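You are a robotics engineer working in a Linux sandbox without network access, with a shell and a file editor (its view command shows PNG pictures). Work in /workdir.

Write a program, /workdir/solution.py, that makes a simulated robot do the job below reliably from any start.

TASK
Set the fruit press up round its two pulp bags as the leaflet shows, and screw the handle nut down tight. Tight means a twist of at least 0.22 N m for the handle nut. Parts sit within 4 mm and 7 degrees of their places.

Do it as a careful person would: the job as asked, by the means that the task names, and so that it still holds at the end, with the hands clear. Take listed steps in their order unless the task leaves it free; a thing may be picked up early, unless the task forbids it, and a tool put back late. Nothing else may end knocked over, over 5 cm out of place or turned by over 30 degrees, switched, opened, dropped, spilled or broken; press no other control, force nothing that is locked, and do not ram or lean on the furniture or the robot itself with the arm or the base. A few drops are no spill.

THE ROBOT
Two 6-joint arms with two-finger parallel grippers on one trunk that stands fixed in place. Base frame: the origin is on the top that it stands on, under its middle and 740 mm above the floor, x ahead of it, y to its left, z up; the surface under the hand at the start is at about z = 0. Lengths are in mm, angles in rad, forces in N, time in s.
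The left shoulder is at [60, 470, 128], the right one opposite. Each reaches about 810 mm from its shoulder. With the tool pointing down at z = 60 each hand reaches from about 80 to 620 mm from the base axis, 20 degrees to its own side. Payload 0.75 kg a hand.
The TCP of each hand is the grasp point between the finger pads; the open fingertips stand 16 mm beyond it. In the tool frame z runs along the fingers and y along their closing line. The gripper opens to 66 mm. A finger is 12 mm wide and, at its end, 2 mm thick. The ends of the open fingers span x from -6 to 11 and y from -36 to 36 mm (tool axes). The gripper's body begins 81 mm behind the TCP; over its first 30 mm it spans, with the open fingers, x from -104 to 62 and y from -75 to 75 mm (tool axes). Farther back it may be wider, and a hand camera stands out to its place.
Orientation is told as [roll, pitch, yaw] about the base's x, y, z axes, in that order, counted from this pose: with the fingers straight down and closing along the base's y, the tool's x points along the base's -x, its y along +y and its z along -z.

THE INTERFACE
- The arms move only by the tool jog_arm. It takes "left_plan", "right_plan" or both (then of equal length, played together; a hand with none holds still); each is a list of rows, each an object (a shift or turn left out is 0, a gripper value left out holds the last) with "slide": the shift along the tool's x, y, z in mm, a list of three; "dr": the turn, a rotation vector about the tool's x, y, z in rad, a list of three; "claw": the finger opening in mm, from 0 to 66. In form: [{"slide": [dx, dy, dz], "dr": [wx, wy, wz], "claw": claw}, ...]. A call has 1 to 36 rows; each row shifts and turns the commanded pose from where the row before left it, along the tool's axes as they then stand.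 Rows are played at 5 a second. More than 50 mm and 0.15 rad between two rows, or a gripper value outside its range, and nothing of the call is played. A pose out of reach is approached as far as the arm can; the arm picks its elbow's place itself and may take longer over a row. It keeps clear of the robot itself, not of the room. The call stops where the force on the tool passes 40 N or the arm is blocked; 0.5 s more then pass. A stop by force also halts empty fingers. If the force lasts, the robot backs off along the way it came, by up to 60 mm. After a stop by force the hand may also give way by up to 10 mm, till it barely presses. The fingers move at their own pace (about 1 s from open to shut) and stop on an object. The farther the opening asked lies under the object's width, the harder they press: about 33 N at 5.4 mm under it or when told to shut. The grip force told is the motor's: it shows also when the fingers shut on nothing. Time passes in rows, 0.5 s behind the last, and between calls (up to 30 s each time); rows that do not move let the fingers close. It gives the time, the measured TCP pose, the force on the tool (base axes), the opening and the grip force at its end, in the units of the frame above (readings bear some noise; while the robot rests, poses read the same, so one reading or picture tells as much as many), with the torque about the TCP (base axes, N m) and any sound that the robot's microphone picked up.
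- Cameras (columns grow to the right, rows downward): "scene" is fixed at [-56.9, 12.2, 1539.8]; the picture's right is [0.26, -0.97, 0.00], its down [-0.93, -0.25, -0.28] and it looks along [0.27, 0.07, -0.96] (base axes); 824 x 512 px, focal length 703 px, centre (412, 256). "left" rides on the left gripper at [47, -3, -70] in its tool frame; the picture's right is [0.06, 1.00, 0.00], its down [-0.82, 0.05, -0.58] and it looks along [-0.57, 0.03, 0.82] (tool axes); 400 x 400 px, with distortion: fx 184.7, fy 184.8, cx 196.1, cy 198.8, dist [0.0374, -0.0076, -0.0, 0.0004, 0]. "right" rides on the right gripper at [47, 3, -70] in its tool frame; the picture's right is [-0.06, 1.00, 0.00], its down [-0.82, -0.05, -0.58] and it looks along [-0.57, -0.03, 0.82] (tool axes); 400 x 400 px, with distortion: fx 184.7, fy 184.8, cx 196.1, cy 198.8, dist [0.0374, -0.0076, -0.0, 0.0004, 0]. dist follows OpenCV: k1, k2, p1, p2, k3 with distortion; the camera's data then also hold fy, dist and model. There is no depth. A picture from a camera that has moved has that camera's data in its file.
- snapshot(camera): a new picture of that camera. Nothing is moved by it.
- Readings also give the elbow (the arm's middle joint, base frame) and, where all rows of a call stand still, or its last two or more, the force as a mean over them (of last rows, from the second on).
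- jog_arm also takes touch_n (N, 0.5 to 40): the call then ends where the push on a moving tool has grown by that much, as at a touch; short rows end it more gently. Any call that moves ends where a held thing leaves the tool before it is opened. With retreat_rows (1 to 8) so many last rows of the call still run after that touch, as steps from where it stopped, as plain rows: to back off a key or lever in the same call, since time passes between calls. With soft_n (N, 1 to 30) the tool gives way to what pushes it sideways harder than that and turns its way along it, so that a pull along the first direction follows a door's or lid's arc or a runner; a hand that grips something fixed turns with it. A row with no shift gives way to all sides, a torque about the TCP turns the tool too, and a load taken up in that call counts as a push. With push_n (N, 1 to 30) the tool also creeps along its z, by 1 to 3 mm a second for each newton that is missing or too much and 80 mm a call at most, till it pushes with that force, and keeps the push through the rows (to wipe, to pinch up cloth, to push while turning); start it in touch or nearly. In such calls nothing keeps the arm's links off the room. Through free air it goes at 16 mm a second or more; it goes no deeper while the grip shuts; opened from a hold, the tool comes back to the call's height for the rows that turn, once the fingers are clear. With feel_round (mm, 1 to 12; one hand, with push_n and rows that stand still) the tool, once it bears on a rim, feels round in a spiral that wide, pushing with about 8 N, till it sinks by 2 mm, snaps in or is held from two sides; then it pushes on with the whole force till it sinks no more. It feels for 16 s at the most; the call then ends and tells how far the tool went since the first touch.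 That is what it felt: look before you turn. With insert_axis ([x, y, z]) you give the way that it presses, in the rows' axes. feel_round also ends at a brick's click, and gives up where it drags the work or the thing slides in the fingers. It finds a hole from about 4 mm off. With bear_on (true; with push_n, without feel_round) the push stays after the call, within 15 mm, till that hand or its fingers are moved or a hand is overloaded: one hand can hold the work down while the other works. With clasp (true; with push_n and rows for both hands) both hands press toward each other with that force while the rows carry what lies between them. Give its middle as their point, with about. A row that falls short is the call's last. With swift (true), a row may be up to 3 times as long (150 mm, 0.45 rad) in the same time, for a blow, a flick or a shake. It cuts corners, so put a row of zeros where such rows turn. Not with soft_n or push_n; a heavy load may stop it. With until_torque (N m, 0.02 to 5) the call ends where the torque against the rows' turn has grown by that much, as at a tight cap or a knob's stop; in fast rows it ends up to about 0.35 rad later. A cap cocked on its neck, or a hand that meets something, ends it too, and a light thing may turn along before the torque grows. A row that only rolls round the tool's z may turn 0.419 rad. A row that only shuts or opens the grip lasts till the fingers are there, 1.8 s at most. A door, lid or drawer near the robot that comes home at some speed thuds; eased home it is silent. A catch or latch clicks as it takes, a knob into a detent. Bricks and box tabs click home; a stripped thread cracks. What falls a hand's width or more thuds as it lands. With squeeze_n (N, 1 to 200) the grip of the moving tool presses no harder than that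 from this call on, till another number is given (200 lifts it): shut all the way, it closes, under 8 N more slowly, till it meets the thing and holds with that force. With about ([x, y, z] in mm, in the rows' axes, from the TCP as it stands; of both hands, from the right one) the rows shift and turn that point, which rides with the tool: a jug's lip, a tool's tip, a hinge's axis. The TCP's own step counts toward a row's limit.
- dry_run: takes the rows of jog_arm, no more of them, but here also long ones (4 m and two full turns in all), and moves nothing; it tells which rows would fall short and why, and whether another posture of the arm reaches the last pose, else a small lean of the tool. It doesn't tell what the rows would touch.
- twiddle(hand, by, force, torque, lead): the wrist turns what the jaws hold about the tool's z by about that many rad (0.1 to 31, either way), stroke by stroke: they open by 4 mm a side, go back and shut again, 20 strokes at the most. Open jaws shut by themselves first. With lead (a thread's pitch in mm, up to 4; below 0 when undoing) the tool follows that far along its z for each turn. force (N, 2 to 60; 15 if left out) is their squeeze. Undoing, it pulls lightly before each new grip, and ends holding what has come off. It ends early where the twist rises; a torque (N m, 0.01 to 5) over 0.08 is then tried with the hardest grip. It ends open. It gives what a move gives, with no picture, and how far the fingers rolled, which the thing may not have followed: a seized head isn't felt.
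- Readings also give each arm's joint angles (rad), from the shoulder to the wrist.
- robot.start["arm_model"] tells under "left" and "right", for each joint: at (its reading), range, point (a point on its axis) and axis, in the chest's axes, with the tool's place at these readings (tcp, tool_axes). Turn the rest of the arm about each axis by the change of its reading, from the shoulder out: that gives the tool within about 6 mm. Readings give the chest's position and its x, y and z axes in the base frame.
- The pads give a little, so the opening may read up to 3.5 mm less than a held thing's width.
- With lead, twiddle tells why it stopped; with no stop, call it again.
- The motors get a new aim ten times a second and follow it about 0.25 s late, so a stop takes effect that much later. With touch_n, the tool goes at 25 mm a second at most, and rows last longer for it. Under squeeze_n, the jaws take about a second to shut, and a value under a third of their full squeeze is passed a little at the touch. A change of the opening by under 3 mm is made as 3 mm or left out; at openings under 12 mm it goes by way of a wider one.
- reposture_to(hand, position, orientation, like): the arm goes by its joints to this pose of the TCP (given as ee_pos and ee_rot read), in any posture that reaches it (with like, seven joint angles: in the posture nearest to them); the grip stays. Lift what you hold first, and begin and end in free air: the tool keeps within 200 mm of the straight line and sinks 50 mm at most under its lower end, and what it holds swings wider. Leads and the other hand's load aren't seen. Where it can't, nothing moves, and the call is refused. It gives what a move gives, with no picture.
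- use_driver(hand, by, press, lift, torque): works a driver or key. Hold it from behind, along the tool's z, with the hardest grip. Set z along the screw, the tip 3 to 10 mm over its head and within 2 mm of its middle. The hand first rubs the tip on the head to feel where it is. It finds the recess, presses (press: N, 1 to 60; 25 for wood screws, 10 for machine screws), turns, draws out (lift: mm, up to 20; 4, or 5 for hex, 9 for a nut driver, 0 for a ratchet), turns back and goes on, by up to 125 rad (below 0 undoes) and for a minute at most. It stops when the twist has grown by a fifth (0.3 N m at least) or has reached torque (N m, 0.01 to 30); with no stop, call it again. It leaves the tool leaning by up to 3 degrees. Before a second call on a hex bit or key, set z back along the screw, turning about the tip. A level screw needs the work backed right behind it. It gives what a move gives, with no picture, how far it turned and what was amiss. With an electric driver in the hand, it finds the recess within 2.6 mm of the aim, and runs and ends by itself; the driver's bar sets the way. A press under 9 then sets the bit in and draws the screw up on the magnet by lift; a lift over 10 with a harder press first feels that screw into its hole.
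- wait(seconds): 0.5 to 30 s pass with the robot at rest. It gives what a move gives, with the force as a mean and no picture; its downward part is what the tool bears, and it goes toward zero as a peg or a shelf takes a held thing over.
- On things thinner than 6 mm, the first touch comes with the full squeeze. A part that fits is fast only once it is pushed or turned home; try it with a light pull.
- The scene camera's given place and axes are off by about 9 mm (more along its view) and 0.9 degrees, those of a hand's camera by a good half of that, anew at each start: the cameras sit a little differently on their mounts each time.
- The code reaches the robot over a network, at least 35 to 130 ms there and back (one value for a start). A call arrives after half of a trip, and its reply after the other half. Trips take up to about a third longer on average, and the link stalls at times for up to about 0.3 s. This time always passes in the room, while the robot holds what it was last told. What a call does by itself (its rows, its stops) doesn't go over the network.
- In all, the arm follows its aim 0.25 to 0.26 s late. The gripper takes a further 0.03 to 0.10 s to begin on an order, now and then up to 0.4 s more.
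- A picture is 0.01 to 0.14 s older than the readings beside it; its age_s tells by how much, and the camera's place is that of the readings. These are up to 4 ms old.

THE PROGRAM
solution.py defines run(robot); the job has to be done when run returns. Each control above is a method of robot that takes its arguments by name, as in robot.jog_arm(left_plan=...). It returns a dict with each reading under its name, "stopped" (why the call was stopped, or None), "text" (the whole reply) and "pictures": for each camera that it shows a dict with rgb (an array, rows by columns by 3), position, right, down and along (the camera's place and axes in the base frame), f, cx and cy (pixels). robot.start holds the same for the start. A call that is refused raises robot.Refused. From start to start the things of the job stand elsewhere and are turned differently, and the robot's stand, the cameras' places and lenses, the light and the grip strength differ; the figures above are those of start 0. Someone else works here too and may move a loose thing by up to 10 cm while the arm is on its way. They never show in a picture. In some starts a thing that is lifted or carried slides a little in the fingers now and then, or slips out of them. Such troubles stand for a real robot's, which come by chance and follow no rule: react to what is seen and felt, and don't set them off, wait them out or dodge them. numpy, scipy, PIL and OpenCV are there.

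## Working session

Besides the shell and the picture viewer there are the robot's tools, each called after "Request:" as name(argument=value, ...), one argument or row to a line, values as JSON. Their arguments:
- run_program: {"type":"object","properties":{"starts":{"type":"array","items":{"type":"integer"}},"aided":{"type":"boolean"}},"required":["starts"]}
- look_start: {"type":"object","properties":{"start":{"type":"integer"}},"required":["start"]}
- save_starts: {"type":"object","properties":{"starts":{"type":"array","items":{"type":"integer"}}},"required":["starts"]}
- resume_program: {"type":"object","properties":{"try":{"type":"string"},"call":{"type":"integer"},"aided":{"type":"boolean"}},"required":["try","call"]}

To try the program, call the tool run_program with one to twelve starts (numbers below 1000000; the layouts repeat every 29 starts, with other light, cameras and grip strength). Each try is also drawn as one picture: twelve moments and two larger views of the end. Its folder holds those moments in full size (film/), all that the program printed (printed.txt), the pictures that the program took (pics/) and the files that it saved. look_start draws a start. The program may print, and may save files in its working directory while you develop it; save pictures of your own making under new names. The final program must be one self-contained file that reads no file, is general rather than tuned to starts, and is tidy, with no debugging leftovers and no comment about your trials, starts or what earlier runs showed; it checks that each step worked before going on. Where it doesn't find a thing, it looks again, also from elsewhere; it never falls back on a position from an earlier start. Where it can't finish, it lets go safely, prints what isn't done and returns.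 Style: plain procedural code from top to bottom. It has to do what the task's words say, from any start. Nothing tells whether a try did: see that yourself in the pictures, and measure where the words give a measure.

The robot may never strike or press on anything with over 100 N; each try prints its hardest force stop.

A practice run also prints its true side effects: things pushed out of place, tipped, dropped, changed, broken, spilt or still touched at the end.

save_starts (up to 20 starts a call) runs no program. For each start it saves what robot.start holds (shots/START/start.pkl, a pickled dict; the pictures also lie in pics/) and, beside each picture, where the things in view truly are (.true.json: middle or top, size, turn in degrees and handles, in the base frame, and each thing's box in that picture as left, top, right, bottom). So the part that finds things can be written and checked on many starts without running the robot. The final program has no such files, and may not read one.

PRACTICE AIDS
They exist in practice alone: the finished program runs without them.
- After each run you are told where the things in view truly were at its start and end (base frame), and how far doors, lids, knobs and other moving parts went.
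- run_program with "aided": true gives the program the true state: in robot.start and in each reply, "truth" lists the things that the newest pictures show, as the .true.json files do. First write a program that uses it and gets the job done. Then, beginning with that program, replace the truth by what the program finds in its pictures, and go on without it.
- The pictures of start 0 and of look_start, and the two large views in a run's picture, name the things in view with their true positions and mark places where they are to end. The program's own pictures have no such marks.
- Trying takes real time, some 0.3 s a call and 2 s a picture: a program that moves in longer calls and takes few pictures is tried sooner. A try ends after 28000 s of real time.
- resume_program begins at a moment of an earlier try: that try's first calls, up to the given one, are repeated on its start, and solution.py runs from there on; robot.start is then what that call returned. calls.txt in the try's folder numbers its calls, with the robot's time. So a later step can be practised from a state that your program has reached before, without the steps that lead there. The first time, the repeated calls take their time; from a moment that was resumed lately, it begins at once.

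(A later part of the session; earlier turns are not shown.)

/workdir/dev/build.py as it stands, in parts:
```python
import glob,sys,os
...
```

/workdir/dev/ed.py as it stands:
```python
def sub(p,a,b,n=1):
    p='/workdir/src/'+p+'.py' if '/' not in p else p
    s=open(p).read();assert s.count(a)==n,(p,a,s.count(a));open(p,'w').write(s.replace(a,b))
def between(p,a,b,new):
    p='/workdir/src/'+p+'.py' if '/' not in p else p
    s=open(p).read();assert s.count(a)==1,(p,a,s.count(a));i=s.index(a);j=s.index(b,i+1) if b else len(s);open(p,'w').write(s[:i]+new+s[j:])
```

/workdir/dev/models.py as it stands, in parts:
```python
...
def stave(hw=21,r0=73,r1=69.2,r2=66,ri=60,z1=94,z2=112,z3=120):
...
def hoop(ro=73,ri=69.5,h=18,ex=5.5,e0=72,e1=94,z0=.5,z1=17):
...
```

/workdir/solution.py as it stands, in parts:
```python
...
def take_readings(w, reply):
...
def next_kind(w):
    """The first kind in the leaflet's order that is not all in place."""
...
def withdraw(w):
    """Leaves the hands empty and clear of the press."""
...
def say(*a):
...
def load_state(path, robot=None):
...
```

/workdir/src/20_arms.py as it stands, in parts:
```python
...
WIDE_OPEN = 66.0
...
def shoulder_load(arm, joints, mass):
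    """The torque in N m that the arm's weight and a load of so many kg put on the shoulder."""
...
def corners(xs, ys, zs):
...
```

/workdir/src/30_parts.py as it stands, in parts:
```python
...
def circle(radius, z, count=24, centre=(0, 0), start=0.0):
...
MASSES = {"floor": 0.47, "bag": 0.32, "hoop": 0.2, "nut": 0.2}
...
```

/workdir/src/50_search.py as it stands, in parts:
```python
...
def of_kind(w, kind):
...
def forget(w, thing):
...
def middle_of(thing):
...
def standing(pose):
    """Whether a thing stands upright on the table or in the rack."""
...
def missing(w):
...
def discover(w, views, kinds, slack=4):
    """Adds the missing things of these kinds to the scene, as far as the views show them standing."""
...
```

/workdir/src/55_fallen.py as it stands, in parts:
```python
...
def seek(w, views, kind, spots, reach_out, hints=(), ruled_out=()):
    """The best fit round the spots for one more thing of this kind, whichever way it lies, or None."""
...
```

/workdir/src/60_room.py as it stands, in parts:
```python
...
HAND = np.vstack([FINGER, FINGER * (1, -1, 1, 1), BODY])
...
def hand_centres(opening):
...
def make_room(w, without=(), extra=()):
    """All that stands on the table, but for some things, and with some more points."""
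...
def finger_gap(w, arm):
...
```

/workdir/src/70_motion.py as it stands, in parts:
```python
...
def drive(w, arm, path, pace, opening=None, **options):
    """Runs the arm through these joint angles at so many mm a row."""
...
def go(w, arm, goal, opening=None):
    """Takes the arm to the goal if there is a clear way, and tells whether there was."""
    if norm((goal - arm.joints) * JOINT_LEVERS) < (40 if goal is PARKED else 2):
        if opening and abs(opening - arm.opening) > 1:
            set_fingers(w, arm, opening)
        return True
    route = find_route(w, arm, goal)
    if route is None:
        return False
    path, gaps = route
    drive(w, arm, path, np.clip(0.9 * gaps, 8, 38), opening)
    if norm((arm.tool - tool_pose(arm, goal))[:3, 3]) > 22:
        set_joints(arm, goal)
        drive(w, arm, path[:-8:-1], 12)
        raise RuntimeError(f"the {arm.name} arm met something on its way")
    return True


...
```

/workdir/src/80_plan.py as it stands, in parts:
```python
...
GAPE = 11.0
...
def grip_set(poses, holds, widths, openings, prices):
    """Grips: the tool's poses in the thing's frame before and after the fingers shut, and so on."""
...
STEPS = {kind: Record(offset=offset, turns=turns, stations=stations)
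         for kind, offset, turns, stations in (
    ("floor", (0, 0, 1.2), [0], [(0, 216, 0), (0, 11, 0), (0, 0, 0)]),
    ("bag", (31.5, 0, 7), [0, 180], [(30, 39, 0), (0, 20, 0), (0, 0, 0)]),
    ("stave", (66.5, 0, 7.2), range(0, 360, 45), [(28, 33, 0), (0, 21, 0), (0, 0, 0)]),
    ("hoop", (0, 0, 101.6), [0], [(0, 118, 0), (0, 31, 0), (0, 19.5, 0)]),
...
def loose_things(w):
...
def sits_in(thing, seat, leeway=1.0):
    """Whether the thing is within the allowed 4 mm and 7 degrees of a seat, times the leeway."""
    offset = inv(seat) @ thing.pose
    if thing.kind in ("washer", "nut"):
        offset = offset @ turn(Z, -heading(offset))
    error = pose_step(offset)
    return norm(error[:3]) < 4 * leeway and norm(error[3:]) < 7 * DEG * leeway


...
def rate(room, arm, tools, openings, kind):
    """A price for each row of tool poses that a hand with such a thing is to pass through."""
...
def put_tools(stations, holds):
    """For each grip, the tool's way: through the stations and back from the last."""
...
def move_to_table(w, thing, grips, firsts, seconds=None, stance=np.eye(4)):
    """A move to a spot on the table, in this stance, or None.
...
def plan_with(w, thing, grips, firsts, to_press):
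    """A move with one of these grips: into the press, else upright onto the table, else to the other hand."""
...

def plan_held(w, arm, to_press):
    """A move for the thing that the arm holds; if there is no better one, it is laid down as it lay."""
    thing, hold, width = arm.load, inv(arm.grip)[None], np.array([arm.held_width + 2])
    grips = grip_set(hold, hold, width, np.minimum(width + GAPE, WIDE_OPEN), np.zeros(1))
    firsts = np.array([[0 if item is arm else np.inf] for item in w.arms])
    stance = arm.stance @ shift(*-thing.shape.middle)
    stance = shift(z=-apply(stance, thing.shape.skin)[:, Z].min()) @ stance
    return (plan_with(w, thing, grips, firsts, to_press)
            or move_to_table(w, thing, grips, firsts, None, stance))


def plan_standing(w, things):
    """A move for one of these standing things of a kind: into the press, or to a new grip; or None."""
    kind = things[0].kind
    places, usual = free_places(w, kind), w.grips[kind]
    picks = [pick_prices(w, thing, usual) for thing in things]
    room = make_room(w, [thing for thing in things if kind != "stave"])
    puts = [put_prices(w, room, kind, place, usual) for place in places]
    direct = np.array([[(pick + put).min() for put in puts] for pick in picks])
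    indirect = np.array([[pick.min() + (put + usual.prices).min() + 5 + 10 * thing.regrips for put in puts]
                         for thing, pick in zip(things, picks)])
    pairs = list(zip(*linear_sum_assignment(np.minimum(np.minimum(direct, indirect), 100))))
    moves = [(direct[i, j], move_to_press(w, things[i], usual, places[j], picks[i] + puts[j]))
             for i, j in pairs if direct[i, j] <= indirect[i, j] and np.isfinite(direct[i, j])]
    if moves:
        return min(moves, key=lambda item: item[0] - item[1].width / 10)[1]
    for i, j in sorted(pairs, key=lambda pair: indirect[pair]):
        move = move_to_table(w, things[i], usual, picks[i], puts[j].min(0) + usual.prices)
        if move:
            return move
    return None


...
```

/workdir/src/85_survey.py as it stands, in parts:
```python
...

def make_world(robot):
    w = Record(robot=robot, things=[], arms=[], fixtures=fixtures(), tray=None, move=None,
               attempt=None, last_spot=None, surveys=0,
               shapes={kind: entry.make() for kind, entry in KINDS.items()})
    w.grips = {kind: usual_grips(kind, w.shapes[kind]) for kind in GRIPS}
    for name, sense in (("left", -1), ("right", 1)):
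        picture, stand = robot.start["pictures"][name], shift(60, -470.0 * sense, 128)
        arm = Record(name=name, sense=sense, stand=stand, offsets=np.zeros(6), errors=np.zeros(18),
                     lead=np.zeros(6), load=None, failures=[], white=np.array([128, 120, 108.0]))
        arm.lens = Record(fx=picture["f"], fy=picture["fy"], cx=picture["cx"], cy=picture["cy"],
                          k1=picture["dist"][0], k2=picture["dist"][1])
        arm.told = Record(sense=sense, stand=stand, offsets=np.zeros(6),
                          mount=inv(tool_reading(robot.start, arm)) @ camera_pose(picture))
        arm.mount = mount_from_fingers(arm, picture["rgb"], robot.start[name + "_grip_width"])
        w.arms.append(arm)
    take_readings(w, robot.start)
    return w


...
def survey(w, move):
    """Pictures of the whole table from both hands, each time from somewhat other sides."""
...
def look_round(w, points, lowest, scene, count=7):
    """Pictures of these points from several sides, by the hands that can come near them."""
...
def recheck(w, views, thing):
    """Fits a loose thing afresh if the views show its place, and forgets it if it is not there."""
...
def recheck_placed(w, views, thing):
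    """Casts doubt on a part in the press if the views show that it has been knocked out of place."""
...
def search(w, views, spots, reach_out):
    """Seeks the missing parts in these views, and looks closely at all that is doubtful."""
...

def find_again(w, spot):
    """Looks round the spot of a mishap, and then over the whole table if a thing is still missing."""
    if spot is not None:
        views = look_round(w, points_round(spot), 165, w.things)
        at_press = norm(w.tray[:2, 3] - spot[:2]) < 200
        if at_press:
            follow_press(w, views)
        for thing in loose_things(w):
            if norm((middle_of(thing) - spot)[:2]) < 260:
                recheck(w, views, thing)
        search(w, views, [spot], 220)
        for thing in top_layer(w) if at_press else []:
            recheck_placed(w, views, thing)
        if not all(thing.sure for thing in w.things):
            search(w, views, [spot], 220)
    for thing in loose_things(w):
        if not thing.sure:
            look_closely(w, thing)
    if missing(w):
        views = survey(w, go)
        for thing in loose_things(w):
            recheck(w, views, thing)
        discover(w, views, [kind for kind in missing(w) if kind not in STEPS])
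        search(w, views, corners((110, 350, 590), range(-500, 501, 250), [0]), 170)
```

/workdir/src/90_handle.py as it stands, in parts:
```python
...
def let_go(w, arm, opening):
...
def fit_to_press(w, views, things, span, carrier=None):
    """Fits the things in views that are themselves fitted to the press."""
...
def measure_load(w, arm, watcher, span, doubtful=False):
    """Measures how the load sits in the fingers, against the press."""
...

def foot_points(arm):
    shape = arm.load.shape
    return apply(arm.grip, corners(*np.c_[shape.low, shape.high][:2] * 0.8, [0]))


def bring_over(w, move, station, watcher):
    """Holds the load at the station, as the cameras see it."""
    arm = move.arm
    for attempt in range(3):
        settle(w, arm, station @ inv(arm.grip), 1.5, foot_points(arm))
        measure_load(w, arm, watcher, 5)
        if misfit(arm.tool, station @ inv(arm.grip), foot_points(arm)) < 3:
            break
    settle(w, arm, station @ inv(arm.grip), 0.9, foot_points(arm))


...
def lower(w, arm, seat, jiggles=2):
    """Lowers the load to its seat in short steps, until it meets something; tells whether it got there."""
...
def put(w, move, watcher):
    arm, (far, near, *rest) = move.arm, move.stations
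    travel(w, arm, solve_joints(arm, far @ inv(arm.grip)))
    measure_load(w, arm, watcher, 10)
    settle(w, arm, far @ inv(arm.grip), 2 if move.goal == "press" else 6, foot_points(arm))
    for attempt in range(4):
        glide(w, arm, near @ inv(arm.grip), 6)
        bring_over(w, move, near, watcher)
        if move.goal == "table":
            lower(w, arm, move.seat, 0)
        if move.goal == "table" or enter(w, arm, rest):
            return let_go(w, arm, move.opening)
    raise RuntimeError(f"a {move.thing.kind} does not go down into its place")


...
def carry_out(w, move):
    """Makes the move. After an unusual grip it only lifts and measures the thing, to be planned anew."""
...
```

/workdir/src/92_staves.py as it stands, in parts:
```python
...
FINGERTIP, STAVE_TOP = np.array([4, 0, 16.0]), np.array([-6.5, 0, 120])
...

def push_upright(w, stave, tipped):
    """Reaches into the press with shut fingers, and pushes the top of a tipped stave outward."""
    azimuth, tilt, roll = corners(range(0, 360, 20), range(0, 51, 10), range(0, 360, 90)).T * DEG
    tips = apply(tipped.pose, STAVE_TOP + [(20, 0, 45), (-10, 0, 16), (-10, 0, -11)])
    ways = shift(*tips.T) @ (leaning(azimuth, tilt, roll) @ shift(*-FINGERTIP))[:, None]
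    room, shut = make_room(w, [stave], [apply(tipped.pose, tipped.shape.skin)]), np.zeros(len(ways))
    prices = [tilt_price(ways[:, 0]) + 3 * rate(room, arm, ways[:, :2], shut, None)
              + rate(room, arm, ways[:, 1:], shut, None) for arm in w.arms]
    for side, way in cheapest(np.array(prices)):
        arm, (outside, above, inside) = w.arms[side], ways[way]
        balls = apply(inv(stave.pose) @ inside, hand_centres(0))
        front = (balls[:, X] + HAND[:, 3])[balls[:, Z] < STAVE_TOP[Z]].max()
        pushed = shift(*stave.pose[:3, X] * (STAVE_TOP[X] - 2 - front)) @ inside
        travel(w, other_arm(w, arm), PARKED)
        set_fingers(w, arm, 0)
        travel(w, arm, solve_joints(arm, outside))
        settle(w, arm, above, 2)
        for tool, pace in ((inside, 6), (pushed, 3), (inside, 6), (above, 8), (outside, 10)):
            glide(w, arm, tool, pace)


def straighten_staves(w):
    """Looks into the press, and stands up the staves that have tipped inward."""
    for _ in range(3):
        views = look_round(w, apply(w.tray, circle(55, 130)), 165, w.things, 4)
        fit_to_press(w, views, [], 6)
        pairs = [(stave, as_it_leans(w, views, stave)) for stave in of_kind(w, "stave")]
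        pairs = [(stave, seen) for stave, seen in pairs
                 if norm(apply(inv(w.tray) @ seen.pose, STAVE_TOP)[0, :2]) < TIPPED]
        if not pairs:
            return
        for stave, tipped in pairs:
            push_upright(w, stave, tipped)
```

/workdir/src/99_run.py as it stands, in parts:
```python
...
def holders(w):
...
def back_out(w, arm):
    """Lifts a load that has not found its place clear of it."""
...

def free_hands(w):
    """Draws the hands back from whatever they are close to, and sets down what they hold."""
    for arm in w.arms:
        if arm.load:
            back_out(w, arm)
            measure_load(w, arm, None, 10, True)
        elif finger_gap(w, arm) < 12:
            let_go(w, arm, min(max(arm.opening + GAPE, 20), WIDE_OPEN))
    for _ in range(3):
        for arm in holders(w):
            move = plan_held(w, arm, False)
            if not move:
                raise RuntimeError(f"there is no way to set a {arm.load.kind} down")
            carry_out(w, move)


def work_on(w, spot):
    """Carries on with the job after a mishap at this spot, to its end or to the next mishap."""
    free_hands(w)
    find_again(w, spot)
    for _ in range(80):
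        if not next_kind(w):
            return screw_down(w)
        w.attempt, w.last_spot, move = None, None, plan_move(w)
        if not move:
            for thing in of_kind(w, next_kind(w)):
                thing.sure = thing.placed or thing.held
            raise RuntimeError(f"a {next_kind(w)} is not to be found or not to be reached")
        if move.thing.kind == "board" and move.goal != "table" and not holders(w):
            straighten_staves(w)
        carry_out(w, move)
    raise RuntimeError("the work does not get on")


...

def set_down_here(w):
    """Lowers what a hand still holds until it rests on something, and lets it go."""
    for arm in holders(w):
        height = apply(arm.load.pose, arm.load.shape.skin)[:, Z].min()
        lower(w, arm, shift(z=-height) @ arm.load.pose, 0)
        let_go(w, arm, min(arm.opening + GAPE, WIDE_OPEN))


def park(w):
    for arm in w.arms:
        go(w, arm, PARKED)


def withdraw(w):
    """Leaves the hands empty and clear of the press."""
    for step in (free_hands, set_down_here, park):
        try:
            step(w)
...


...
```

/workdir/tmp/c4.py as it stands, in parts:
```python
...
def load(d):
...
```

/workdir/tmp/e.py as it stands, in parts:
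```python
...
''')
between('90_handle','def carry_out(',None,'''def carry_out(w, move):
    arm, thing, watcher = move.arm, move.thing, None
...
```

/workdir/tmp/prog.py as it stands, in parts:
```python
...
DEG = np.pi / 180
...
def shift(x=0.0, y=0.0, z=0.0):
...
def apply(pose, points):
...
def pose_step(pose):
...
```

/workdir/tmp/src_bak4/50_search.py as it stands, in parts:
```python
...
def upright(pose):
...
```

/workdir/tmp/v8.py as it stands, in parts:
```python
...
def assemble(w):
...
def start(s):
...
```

```bash
cd /workdir && python - <<'E'
import sys; sys.path.insert(0,'dev')
from ed import *
# seating judged at the middle
sub('80_plan','''    offset = inv(seat) @ thing.pose
    if thing.kind in''','''    middle = shift(*thing.shape.middle)
    offset = inv(seat @ middle) @ thing.pose @ middle
    if thing.kind in''')
# a load may be laid down as it hangs
between('80_plan','def plan_held(','def plan_standing(','''def plan_held(w, arm, to_press):
    """A move for what the arm holds; if there is no better one, it is laid down as it lay or as it hangs."""
    thing, hold, width = arm.load, inv(arm.grip)[None], np.array([arm.held_width + 2])
    grips = grip_set(hold, hold, width, np.minimum(width + GAPE, WIDE_OPEN), np.zeros(1))
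    firsts = np.array([[0 if item is arm else np.inf] for item in w.arms])
    move = plan_with(w, thing, grips, firsts, to_press)
    for pose in (arm.stance, thing.pose):
        stance = shift(*-apply(pose, thing.shape.middle)[0]) @ pose
        stance = shift(z=-apply(stance, thing.shape.skin)[:, Z].min()) @ stance
        move = move or move_to_table(w, thing, grips, firsts, None, stance)
    return move


''')
# slower where the shoulder is near its limit
sub('70_motion','''    drive(w, arm, path, np.clip(0.9 * gaps, 8, 38), opening)
''','''    torques = shoulder_load(arm, path, MASSES.get(arm.load.kind, 0) if arm.load else 0)
    drive(w, arm, path, np.clip(0.9 * gaps, 8, np.interp(torques, (11.4, 12), (38, 5))), opening)
''')
# the hand must still fit its way after the load has turned
sub('90_handle','''def foot_points(arm):''','''def check_load(w, move, watcher, span):
    """Measures the load, and raises if it has turned so far that the hand no longer fits its way."""
    arm = move.arm
    measure_load(w, arm, watcher, span)
    way = put_tools(move.stations, inv(arm.grip)[None])
    if (norm(pose_step(arm.grip @ move.hold)[3:]) > 12 * DEG
            and np.isinf(rate(make_room(w), arm, way, np.array([move.opening]), None)[0])):
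        raise RuntimeError(f"a {move.thing.kind} has turned in the fingers")


def foot_points(arm):''')
sub('90_handle','''        measure_load(w, arm, watcher, 5)
''','''        check_load(w, move, watcher, 5)
''')
sub('90_handle','''    measure_load(w, arm, watcher, 10)
''','''    check_load(w, move, watcher, 10)
''')
# fall back on setting it down where it is
between('99_run','def free_hands(','def work_on(','''def set_down_here(w, arm):
    """Lowers the load until it rests on something, and lets it go."""
    thing = arm.load
    lower(w, arm, shift(z=-apply(thing.pose, thing.shape.skin)[:, Z].min()) @ thing.pose, 0)
    thing.sure = False
    let_go(w, arm, min(arm.opening + GAPE, WIDE_OPEN))


def free_hands(w):
    """Draws the hands back from whatever they are close to, and sets down what they hold."""
    for arm in w.arms:
        if arm.load:
            back_out(w, arm)
            measure_load(w, arm, None, 10, True)
        elif finger_gap(w, arm) < 12:
            let_go(w, arm, min(max(arm.opening + GAPE, 20), WIDE_OPEN))
    for _ in range(3):
        for arm in holders(w):
            move = plan_held(w, arm, False)
            if move:
                carry_out(w, move)
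            else:
                set_down_here(w, arm)


''')
between('99_run','def set_down_here(w):','def park(','''def drop_loads(w):
    for arm in holders(w):
        set_down_here(w, arm)


''')
sub('99_run','(free_hands, set_down_here, park)','(free_hands, drop_loads, park)')
# rival search
sub('85_survey','''

def make_world(robot):''','''TABLE_SPOTS = corners((100, 380, 660), range(-560, 561, 280), [0])


def make_world(robot):''')
sub('85_survey','''def find_again(w, spot):
    """Looks round the spot of a mishap, and then over the whole table if a thing is still missing."""''','''def faint(thing):
    """Whether a fallen wooden part is seen so poorly that the rack's bars might have been taken for it."""
    return thing.shape.colour == "wood" and not standing(thing.pose) and thing.merit < 0.55


def challenge(w, views, thing):
    """Puts a clearly better match from anywhere on the table in the place of a faintly seen thing."""
    forget(w, thing)
    rival = seek(w, views, thing.kind, TABLE_SPOTS, 170, ruled_out=[middle_of(thing)])
    if rival and rival.merit > thing.merit + 0.1:
        thing, rival.sure = rival, False
    w.things.append(thing)


def find_again(w, spot):
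    """Looks round the spot of a mishap, and then over the whole table if a thing is still in doubt."""''')
sub('85_survey','''        if not all(thing.sure for thing in w.things):''','''        if not all(thing.sure for thing in loose_things(w)):''')
sub('85_survey','''    if missing(w):
        views = survey(w, go)
        for thing in loose_things(w):
            recheck(w, views, thing)
        discover(w, views, [kind for kind in missing(w) if kind not in STEPS])
        search(w, views, corners((110, 350, 590), range(-500, 501, 250), [0]), 170)''','''    if missing(w) or any(map(faint, loose_things(w))):
        views = survey(w, go)
        for thing in loose_things(w) + of_kind(w, "rack"):
            recheck(w, views, thing)
        discover(w, views, [kind for kind in missing(w) if kind not in STEPS])
        for thing in filter(faint, loose_things(w)):
            challenge(w, views, thing)
        search(w, views, TABLE_SPOTS, 170)''')
# gentler stave pushes, and a check on the hoop
sub('92_staves','''def push_upright(w, stave, tipped):
    """Reaches into the press with shut fingers, and pushes the top of a tipped stave outward."""''','''def push_upright(w, stave, tipped, radius):
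    """Reaches in with shut fingers, and pushes a tipped stave's top out to this radius; it then falls upright."""''')
sub('92_staves','''        balls = apply(inv(stave.pose) @ inside, hand_centres(0))
        front = (balls[:, X] + HAND[:, 3])[balls[:, Z] < STAVE_TOP[Z]].max()
        pushed = shift(*stave.pose[:3, X] * (STAVE_TOP[X] - 2 - front)) @ inside
''','''        balls, outward = apply(inside, hand_centres(0)), stave.pose[:3, X] * (1, 1, 0)
        fronts = (balls - w.tray[:3, 3]) @ outward + HAND[:, 3]
        front = fronts[balls[:, Z] < apply(stave.pose, STAVE_TOP)[0, Z]].max()
        pushed = shift(*outward * (radius - front)) @ inside
''')
sub('92_staves','''    for _ in range(3):
        views = look_round(w, apply(w.tray, circle(55, 130)), 165, w.things, 4)
        fit_to_press(w, views, [], 6)
''','''    hoop = of_kind(w, "hoop")[0]
    for radius in (53.5, 55.5, 57):
        views = look_round(w, apply(w.tray, circle(55, 130)), 165, w.things, 4)
        fit_to_press(w, views, [], 6)
        recheck_placed(w, views, hoop)
        if not hoop.placed:
            raise RuntimeError("the hoop has slid off its seat")
''')
sub('92_staves','push_upright(w, stave, tipped)\n','push_upright(w, stave, tipped, radius)\n')
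E
grep -n "push_upright\|set_down_here\|measure_load\|\"go\"\|sits_in" dev/*.py tmp/v8.py | cut -c1-220; cat tmp/r1.py; grep -n "PARKED\b.*=" src/*.py | head -3; sed -n '/^def make_thing/,/^$/p;/^def standing/,/^$/p' src/*.py
```

```text
dev/hooks.py:38:_hook("push_upright", None, lambda w, s, t: say("PUSH stave", round(heading(inv(w.tray) @ s.pose) / DEG / 45) * 45 % 360))
dev/hooks.py:46:_hook("go", lambda r, w, a, g, *o: tr("travel", r, a.name, "err %.1f" % norm((a.tool - tool_pose(a, g))[:3, 3])))
dev/mkbench.py:33:    for n in('locate','measure_load','check_seat','grip_hub'): wrap_(n)

class _Done(Exception):
    pass

_plan = plan_move
def plan_move(w):
    if next_kind(w) == "block":
        straighten_staves(w)
        raise _Done
    return _plan(w)

def run(robot):
    w = load_state("/workdir/runs/022_start68/state_17_board_c485.pkl", robot)
    take_readings(w, robot.start)
    try:
        assemble(w)
    except _Done:
        pass
    withdraw(w)
src/60_room.py:6:PARKED = np.array([0.1, -0.8, 1.9, 0, 1.6, 0])
def make_thing(w, kind, pose, doubt=None):
    return Record(kind=kind, shape=w.shapes[kind], pose=pose, doubt=doubt, held=False,
                  placed=False, sure=True, regrips=0, support=0.0, points_seen=0, merit=0.0)

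def standing(pose):
    """Whether a thing stands upright on the table or in the rack."""
    return pose[Z, Z] > 0.995 and pose[Z, 3] < RACK_FLOOR + 5

def standing_fits(w, views, volume, kind, slack=4):
    """Fits for the missing things of this kind, where the volume hints that they stand; best first."""
    wanted = KINDS[kind].count - len(of_kind(w, kind))
    fixed = kind in ("rack", "leaflet")
    yaws = np.arange(-12, 13, 4) if fixed else np.arange(0, KINDS[kind].period, 30)
    spots = [pose for pose in candidates(volume, w.shapes[kind], turn(Z, yaws * DEG), 30)
             if not overlaps(make_thing(w, kind, pose), w.things)]
    guesses = [guesses_near(w, kind, pose) for pose in spots[:2 * wanted + (10 if kind == "stave" else 3)]]
    if kind == "stave":
        guesses += rack_guesses(w)
    return sorted((best_fit(w, views, kind, poses, slack) for poses in guesses), key=lambda thing: -thing.merit)
```

```bash
cd /workdir && python - <<'E'
import sys; sys.path.insert(0,'dev')
from ed import *
sub('85_survey','rival.merit > thing.merit + 0.1','rival.merit > max(thing.merit, 0.4) + 0.1')
E
sed -i 's/lambda w, s, t: say("PUSH stave", round(heading(inv(w.tray) @ s.pose) \/ DEG \/ 45) \* 45 % 360))/lambda w, s, t, r: say("PUSH stave", round(heading(inv(w.tray) @ s.pose) \/ DEG \/ 45) * 45 % 360, r))/' dev/hooks.py; grep -n "RECOVER\|state_\|def load_state" -A2 dev/hooks.py | cut -c1-200 | head -40; ls runs/026_start114/state_1[56]* runs/026_start96/state_0*; sed -n 449p runs/026_start114/calls.txt; sed -n 61p runs/026_start99/calls.txt; sed -n 131p runs/026_start96/calls.txt
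```

```text
51:_hook("work_on", None, lambda w, s: (tr("RECOVER", s, _sys.last_mishap), save_state(w, "rec_c%d" % _D.calls)))
52-_sys.last_mishap = None
53-_print = print
runs/026_start114/state_15_hoop_c426.pkl
runs/026_start114/state_16_board_c451.pkl
runs/026_start96/state_01_floor_c53.pkl
runs/026_start96/state_02_bag_c79.pkl
runs/026_start96/state_03_bag_c103.pkl
runs/026_start96/state_04_bag_c133.pkl
runs/026_start96/state_05_bag_c144.pkl
449 788.8 s jog_arm
61 182.2 s jog_arm
131 296.2 s jog_arm
```

```bash
cd /workdir && cat > tmp/r2.py <<'E'

class _Done(Exception):
    pass

_CASES = {789: ("026_start114/state_16_board_c451", "block"), 182: ("026_start99/state_rec_c61", None),
          296: ("026_start96/state_04_bag_c133", "stave")}
_plan, _stop = plan_move, [None]
def plan_move(w):
    if _stop[0] and next_kind(w) == _stop[0]:
        raise _Done
    return _plan(w)

_work = work_on
def run(robot):
    global work_on
    name, _stop[0] = _CASES[min(_CASES, key=lambda t: abs(t - robot.start["time"]))]
    w = load_state(f"/workdir/runs/{name}.pkl", robot)
    take_readings(w, robot.start)
    first = ["rec" in name]
    def work_on(w, spot):
        if first[0]:
            first[0], spot = False, w.last_spot
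        return _work(w, spot)
    try:
        say("RESULT", assemble(w))
    except _Done:
        pass
    withdraw(w)
E
python dev/build.py && (SEED=2 timeout 280 python tmp/v8.py 4 23 2>&1 | tail -5 | cut -c1-200); python dev/build.py tmp/r2.py && python -c "import ast;ast.parse(open('/workdir/solution.py').read())"
```

```text
4 True cpu 32 sim 1220 calls 490 pics 166 noroute 0 travels 114 [10, 12, 12, 14, 14, 14, 14, 15, 15, 15] strokes 19
23 True cpu 34 sim 1133 calls 444 pics 162 noroute 0 travels 107 [6, 10, 11, 12, 12, 13, 14, 14, 15, 15] strokes 15
```

```bash
cd /workdir && ls && cat tmp/r2.py
```

```text
bench
dev
pics
runs
shots
solution.py
src
start0
tmp

class _Done(Exception):
    pass

_CASES = {789: ("026_start114/state_16_board_c451", "block"), 182: ("026_start99/state_rec_c61", None),
          296: ("026_start96/state_04_bag_c133", "stave")}
_plan, _stop = plan_move, [None]
def plan_move(w):
    if _stop[0] and next_kind(w) == _stop[0]:
        raise _Done
    return _plan(w)

_work = work_on
def run(robot):
    global work_on
    name, _stop[0] = _CASES[min(_CASES, key=lambda t: abs(t - robot.start["time"]))]
    w = load_state(f"/workdir/runs/{name}.pkl", robot)
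    take_readings(w, robot.start)
    first = ["rec" in name]
    def work_on(w, spot):
        if first[0]:
            first[0], spot = False, w.last_spot
        return _work(w, spot)
    try:
        say("RESULT", assemble(w))
    except _Done:
        pass
    withdraw(w)
```

Request:
resume_program(
  try="026_start96",
  call=131,
)

```text
start 96: the program ran to its end; ended at 525 s after 96 calls; force stops 0; side effects: none; picture: runs/027_start96/film.png
truly, at the start (base frame, mm): press base middle [400.0, 92.0, 124.0], turned -91.0 degrees; cage floor middle [325.0, 325.0, 12.0], turned -90.0 degrees; oak stave middle [411.0, 521.0, 60.0], turned -50.0 degrees; oak stave middle [621.0, 580.0, 60.0], turned 176.0 degrees; oak stave middle [511.0, 258.0, 68.0], turned 58.0 degrees; oak stave middle [633.0, 494.0, 60.0], turned -65.0 degrees; oak stave middle [544.0, 505.0, 68.0], turned -90.0 degrees; oak stave middle [438.0, 275.0, 60.0], turned -45.0 degrees; oak stave middle [145.0, 348.0, 60.0], turned -32.0 degrees; oak stave middle [548.0, 613.0, 60.0], turned 9.0 degrees; cage hoop middle [269.0, 554.0, 9.0], turned 64.0 degrees; pulp bag middle [639.0, 112.0, 46.0], turned -134.0 degrees; half-moon board middle [344.0, -228.0, 20.0], turned 96.0 degrees; press block middle [169.0, -65.0, 17.0], turned 12.0 degrees; pulp bag middle [521.0, -157.0, 46.0], turned -59.0 degrees; half-moon board middle [487.0, -391.0, 20.0], turned 112.0 degrees
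truly, at the end (base frame, mm): press base middle [400.0, 92.0, 124.0], turned -91.0 degrees; cage floor middle [405.0, 92.0, 62.0], turned -92.0 degrees; oak stave middle [411.0, 521.0, 60.0], turned -50.0 degrees; oak stave middle [621.0, 580.0, 60.0], turned 176.0 degrees; oak stave middle [511.0, 258.0, 68.0], turned 58.0 degrees; oak stave middle [633.0, 494.0, 60.0], turned -65.0 degrees; oak stave middle [544.0, 505.0, 68.0], turned -90.0 degrees; oak stave middle [438.0, 275.0, 60.0], turned -45.0 degrees; oak stave middle [145.0, 348.0, 60.0], turned -32.0 degrees; oak stave middle [548.0, 613.0, 60.0], turned 9.0 degrees; cage hoop middle [269.0, 554.0, 9.0], turned 64.0 degrees; pulp bag middle [437.0, 90.0, 102.0], turned -91.0 degrees; half-moon board middle [344.0, -228.0, 20.0], turned 96.0 degrees; press block middle [169.0, -65.0, 17.0], turned 12.0 degrees; pulp bag middle [375.0, 91.0, 102.0], turned 89.0 degrees; half-moon board middle [487.0, -391.0, 20.0], turned 112.0 degrees
[19] a bag has turned in the fingers.
[38] a bag is no longer as it was.
[96 525s] END cpu 14 MB 220
```

Request:
resume_program(
  try="026_start99",
  call=61,
)

```text
start 99: the program ran to its end; ended at 593 s after 125 calls; force stops 0; side effects: none; picture: runs/028_start99/film.png
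truly, at the start (base frame, mm): press base middle [395.0, 100.0, 124.0], turned -90.0 degrees; cage floor middle [269.0, 350.0, 12.0], turned 6.0 degrees; oak stave middle [661.0, 260.0, 60.0], turned -32.0 degrees; oak stave middle [578.0, 215.0, 60.0], turned -124.0 degrees; oak stave middle [399.0, 363.0, 60.0], turned -77.0 degrees; oak stave middle [400.0, 564.0, 60.0], turned 160.0 degrees; oak stave middle [656.0, 501.0, 60.0], turned -35.0 degrees; oak stave middle [447.0, 630.0, 60.0], turned -89.0 degrees; oak stave middle [577.0, 103.0, 60.0], turned -118.0 degrees; oak stave middle [636.0, 209.0, 60.0], turned 3.0 degrees; cage hoop middle [264.0, 591.0, 9.0], turned 80.0 degrees; pulp bag middle [452.0, -400.0, 46.0], turned -55.0 degrees; half-moon board middle [390.0, -120.0, 20.0], turned 88.0 degrees; press block middle [350.0, -263.0, 17.0], turned -79.0 degrees; pulp bag middle [546.0, -257.0, 46.0], turned 4.0 degrees; half-moon board middle [445.0, -260.0, 20.0], turned -90.0 degrees
truly, at the end (base frame, mm): press base middle [395.0, 100.0, 124.0], turned -90.0 degrees; cage floor middle [351.0, 337.0, 12.0], turned 16.0 degrees; oak stave middle [661.0, 260.0, 60.0], turned -32.0 degrees; oak stave middle [578.0, 215.0, 60.0], turned -124.0 degrees; oak stave middle [384.0, 504.0, 7.0], turned -65.0 degrees; oak stave middle [413.0, 633.0, 7.0], turned 166.0 degrees; oak stave middle [656.0, 501.0, 60.0], turned -35.0 degrees; oak stave middle [447.0, 630.0, 60.0], turned -89.0 degrees; oak stave middle [577.0, 103.0, 60.0], turned -118.0 degrees; oak stave middle [636.0, 209.0, 60.0], turned 3.0 degrees; cage hoop middle [264.0, 591.0, 9.0], turned 80.0 degrees; pulp bag middle [452.0, -400.0, 46.0], turned -55.0 degrees; half-moon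 board middle [390.0, -120.0, 20.0], turned 88.0 degrees; press block middle [350.0, -263.0, 17.0], turned -79.0 degrees; pulp bag middle [546.0, -257.0, 46.0], turned 4.0 degrees; half-moon board middle [445.0, -260.0, 20.0], turned -90.0 degrees
[125 592s] CRASH tion.py", line 2942, in work_on
    return _work(w, spot)
  File "solution.py", line 2837, in g
    r = f(*a, **k)
  File "solution.py", line 2702, in work_on
    find_again(w, spot)
    ~~~~~~~~~~^^^^^^^^^
  File "solution.py", line 2221, in find_again
    challenge(w, views, thing)
    ~~~~~~~~~^^^^^^^^^^^^^^^^^
  File "solution.py", line 2191, in challenge
    rival = seek(w, views, thing.kind, TABLE_SPOTS, 170, ruled_out=[middle_of(thing)])
  File "solution.py", line 2839, in g
    after(r, *a, **k)
    ~~~~~^^^^^^^^^^^^
TypeError: <lambda>() got an unexpected keyword argument 'ruled_out'

[125 592s] END cpu 61 MB 239
```

Request:
resume_program(
  try="026_start114",
  call=449,
)

```text
start 114: the program ran to its end; ended at 1090 s after 151 calls; force stops 0; side effects: none; picture: runs/029_start114/film.png
truly, at the start (base frame, mm): press base middle [395.0, 100.0, 124.0], turned -90.0 degrees; cage floor middle [303.0, 353.0, 12.0], turned 1.0 degrees; oak stave middle [631.0, 589.0, 60.0], turned -174.0 degrees; oak stave middle [562.0, 164.0, 60.0], turned 118.0 degrees; oak stave middle [378.0, 543.0, 60.0], turned -147.0 degrees; oak stave middle [702.0, 316.0, 60.0], turned -134.0 degrees; oak stave middle [642.0, 357.0, 60.0], turned -116.0 degrees; oak stave middle [689.0, 194.0, 60.0], turned 11.0 degrees; oak stave middle [582.0, 511.0, 60.0], turned 126.0 degrees; oak stave middle [614.0, 303.0, 60.0], turned -10.0 degrees; cage hoop middle [242.0, 596.0, 9.0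], turned 95.0 degrees; pulp bag middle [314.0, -363.0, 46.0], turned 84.0 degrees; half-moon board middle [517.0, -119.0, 20.0], turned -104.0 degrees; press block middle [582.0, 46.0, 17.0], turned -10.0 degrees; pulp bag middle [547.0, -299.0, 46.0], turned 154.0 degrees; half-moon board middle [409.0, -157.0, 20.0], turned -69.0 degrees
truly, at the end (base frame, mm): press base middle [395.0, 99.0, 124.0], turned -90.0 degrees; cage floor middle [401.0, 100.0, 62.0], turned -90.0 degrees; oak stave middle [354.0, 53.0, 116.0], turned 137.0 degrees; oak stave middle [354.0, 147.0, 116.0], turned 44.0 degrees; oak stave middle [448.0, 147.0, 116.0], turned -45.0 degrees; oak stave middle [447.0, 53.0, 116.0], turned -135.0 degrees; oak stave middle [400.0, 34.0, 116.0], turned -179.0 degrees; oak stave middle [401.0, 166.0, 116.0], turned -1.0 degrees; oak stave middle [335.0, 100.0, 116.0], turned 90.0 degrees; oak stave middle [467.0, 100.0, 116.0], turned -90.0 degrees; cage hoop middle [400.0, 101.0, 159.0], turned 90.0 degrees; half-moon board middle [371.0, 100.0, 168.0], turned 89.0 degrees; press block middle [582.0, 46.0, 17.0], turned -10.0 degrees; half-moon board middle [430.0, 99.0, 168.0], turned -90.0 degrees; press block middle [297.0, -184.0, 17.0], turned 14.0 degrees; bridge piece middle [173.0, -95.0, 11.0], turned 105.0 degrees
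[10 817s] PUSH stave 90 53.5
[29 861s] PUSH stave 90 55.5
[151 1090s] END cpu 20 MB 128
```

```bash
cd /workdir && ls runs | tail -5 && cat dev/hooks.py && cat dev/build.py
```

```text
026_start97
026_start99
027_start96
028_start99
029_start114
_T = Record(f=None)


def tr(*a):
    if _T.f is None:
        _T.f = open("trace.txt", "w") if _D.log else _sys.stdout
    print(f"[{_D.calls} {_D.time:.0f}]", *a, file=_T.f, flush=True)


def _d(a, b):
    s = pose_step(inv(a) @ b)
    return "(%.1f %.1f %.1f | %.1f %.1f %.1f)" % (*s[:3], *(s[3:] / DEG))


def _p(t):
    return "%s %.2f at %s up %s" % (t.kind, t.merit, middle_of(t).round(), t.pose[2, :3].round(2)) if t else None


def _plan0(w):
    _D.n += 1
    save_state(w, "%02d_%s_c%d" % (_D.n, next_kind(w), _D.calls))


def _plan1(w, m):
    tr("==== MOVE", _D.n, m.thing.kind, m.arm.name, m.goal, "usual" if m.usual else "held" if m.arm.load else "AWKWARD slant %.0f" % min(norm(pose_step(inv(m.grip) @ f @ m.hold)[3:]) / DEG for f in flips(m.thing.shape)),
       "tilt %.0f/%.0f w %.0f" % (np.arccos(-(m.thing.pose @ m.grip)[2, 2]) / DEG, np.arccos(-(m.seat @ m.hold)[2, 2]) / DEG, m.width), "from", middle_of(m.thing).round(), "to", m.seat[:3, 3].round(),
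       "lift", m.lift[:3, 3].round(), "cpu %.0f" % (_tm.process_time() - _D.cpu0))


_hook("plan_move", None, _plan0)
_hook("carry_out", None, _plan1)
_hook("locate", lambda r, w, a, t: tr("locate", _d(_T.p, t.pose), "merit %.2f" % t.merit),
      lambda w, a, t: setattr(_T, "p", t.pose))
_hook("fit_to_press", lambda r, w, v, t, s, c=None: tr("fit" if c else "CHECK", *[_d(_T.p, x.pose) + " sup %.2f n %d" % (x.support, x.points_seen) for x in t],
      "views", *["%.2f/%d" % (x.support, x.points_seen) + _d(tool_pose(x.arm, x.joints) @ x.arm.mount, x.pose) for x in v]),
      lambda w, v, t, s, c=None: t and setattr(_T, "p", t[0].pose))
_hook("as_it_leans", lambda r, w, v, t: tr("LEAN", round(heading(inv(w.tray) @ t.pose) / DEG / 45) * 45 % 360, "r %.1f" % norm(apply(inv(w.tray) @ r.pose, STAVE_TOP)[0, :2]), "sup %.2f" % r.support))
_hook("push_upright", None, lambda w, s, t, r: say("PUSH stave", round(heading(inv(w.tray) @ s.pose) / DEG / 45) * 45 % 360, r))
_hook("check_seat", lambda r, w, m: tr("seated", _d(m.seat, m.thing.pose)))
_hook("settle", lambda r, w, a, tool, *p: tr("settle %d calls" % (_D.calls - _T.c), "%.1f" % r),
      lambda *a: setattr(_T, "c", _D.calls))
_hook("glide", lambda r, w, a, tool, *p: tr("   glide %.0f" % norm((_T.g - tool)[:3, 3]), "err", ((a.tool @ inv(tool) @ _T.f0(a, tool)) - _T.f0(a, tool))[:3, 3].round(1), "F", a.force, "Tz %.2f" % a.torque[2]),
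      lambda w, a, *p: setattr(_T, "g", a.tool))
_T.f0 = lambda a, tool: tool @ a.grip if a.load else tool
_hook("set_fingers", lambda r, w, a, o, **k: tr("fingers", a.name, o, "->", a.opening))
_hook("go", lambda r, w, a, g, *o: tr("travel", r, a.name, "err %.1f" % norm((a.tool - tool_pose(a, g))[:3, 3])))
_hook("find_route", lambda r, *a: tr("   route", None if r is None else "%d pts mingap %.0f" % (len(r[1]), r[1].min())))
_hook("lower", lambda r, w, a, seat, *p: tr("lower", r, _d(seat, a.load.pose)))
_hook("jiggle", lambda r, w, a: tr("jiggle z", a.load.pose[2, 3].round(1)))

_hook("work_on", None, lambda w, s: (tr("RECOVER", s, _sys.last_mishap), save_state(w, "rec_c%d" % _D.calls)))
_sys.last_mishap = None
_print = print


def print(*a, **k):
    if str(a[0]).startswith("Mishap"):
        _sys.last_mishap = a[0][:70]
        a = ("[%d]" % _D.calls, a[0][8:80])
    _print(*a, **k)


_hook("screw_down", None, lambda w: (tr("==== SCREW"), save_state(w, "screw_c%d" % _D.calls)))
_hook("grip_hub", lambda r, w, wr, nut: tr("hub h %.1f" % height_over(nut, w.tray), "sup %.2f" % nut.support))
_hook("turn_hub", lambda r, w, wr, *a, **k: tr("stroke", r, "az %.0f" % ((hub_azimuth(w, wr) - wr.azimuths[0]) / DEG), "T", wr.arm.torque, "F", wr.arm.force))
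_hook("tighten", lambda r, w, wr: say("tighten %.2f" % r))
_hook("jog", lambda r, *a, **k: r and tr("STOP", r))
_hook("seek_load", lambda r, w, a, v: tr("seek_load", _d(shift(*PAD_CENTRE), inv(a.tool) @ a.load.pose @ inv(a.grip) @ shift(*PAD_CENTRE))))
_hook("filling", lambda r, v, t, s: _sys._getframe(2).f_code.co_name in ("check_seat", "recheck_placed") and tr("fill %.2f %.1f" % r))
_hook("seek", lambda r, w, v, k, s, *a: tr("SEEK", k, len(v), "views", len(s), "spots:", _p(r), "cpu %.0f" % (_tm.process_time() - _D.cpu0)))
_hook("recheck", lambda r, w, v, t: (not t.sure or not any(t is x for x in w.things)) and tr("RECHECK", _p(t), "doubted" if any(t is x for x in w.things) else "gone"))
_hook("recheck_placed", lambda r, w, v, t: t.placed or tr("UNPLACED", _p(t)))
_hook("look_closely", lambda r, w, t: tr("CLOSELY", r, r and w.things[-1].placed), lambda w, t: save_state(w, "close_c%d" % _D.calls))
_hook("survey", None, lambda w, m: tr("SURVEY missing", missing(w)))
import glob,sys,os
def source(dev=False,extra=''):
    s=''.join(open(f).read() for f in sorted(glob.glob('/workdir/src/*.py'))).rstrip()+'\n'
    if dev:
        hooks=open('/workdir/dev/hooks.py').read() if os.path.exists('/workdir/dev/hooks.py') else ''
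        s+=open('/workdir/dev/trailer.py').read().replace('#HOOKS',hooks+extra)
    return s
def load():
    import types
    m=types.ModuleType('prog');sys.modules['prog']=m
    src=source(True);fn='/workdir/tmp/prog_%d.py'%(hash(src)%1)
    open(fn,'w').write(src);exec(compile(src,fn,'exec'),m.__dict__);return m
if __name__=='__main__':
    a=sys.argv[1:]
    open('/workdir/solution.py','w').write(source(a[:1]!=['final'],open(a[0]).read() if a and a[0]!='final' else ''))
```

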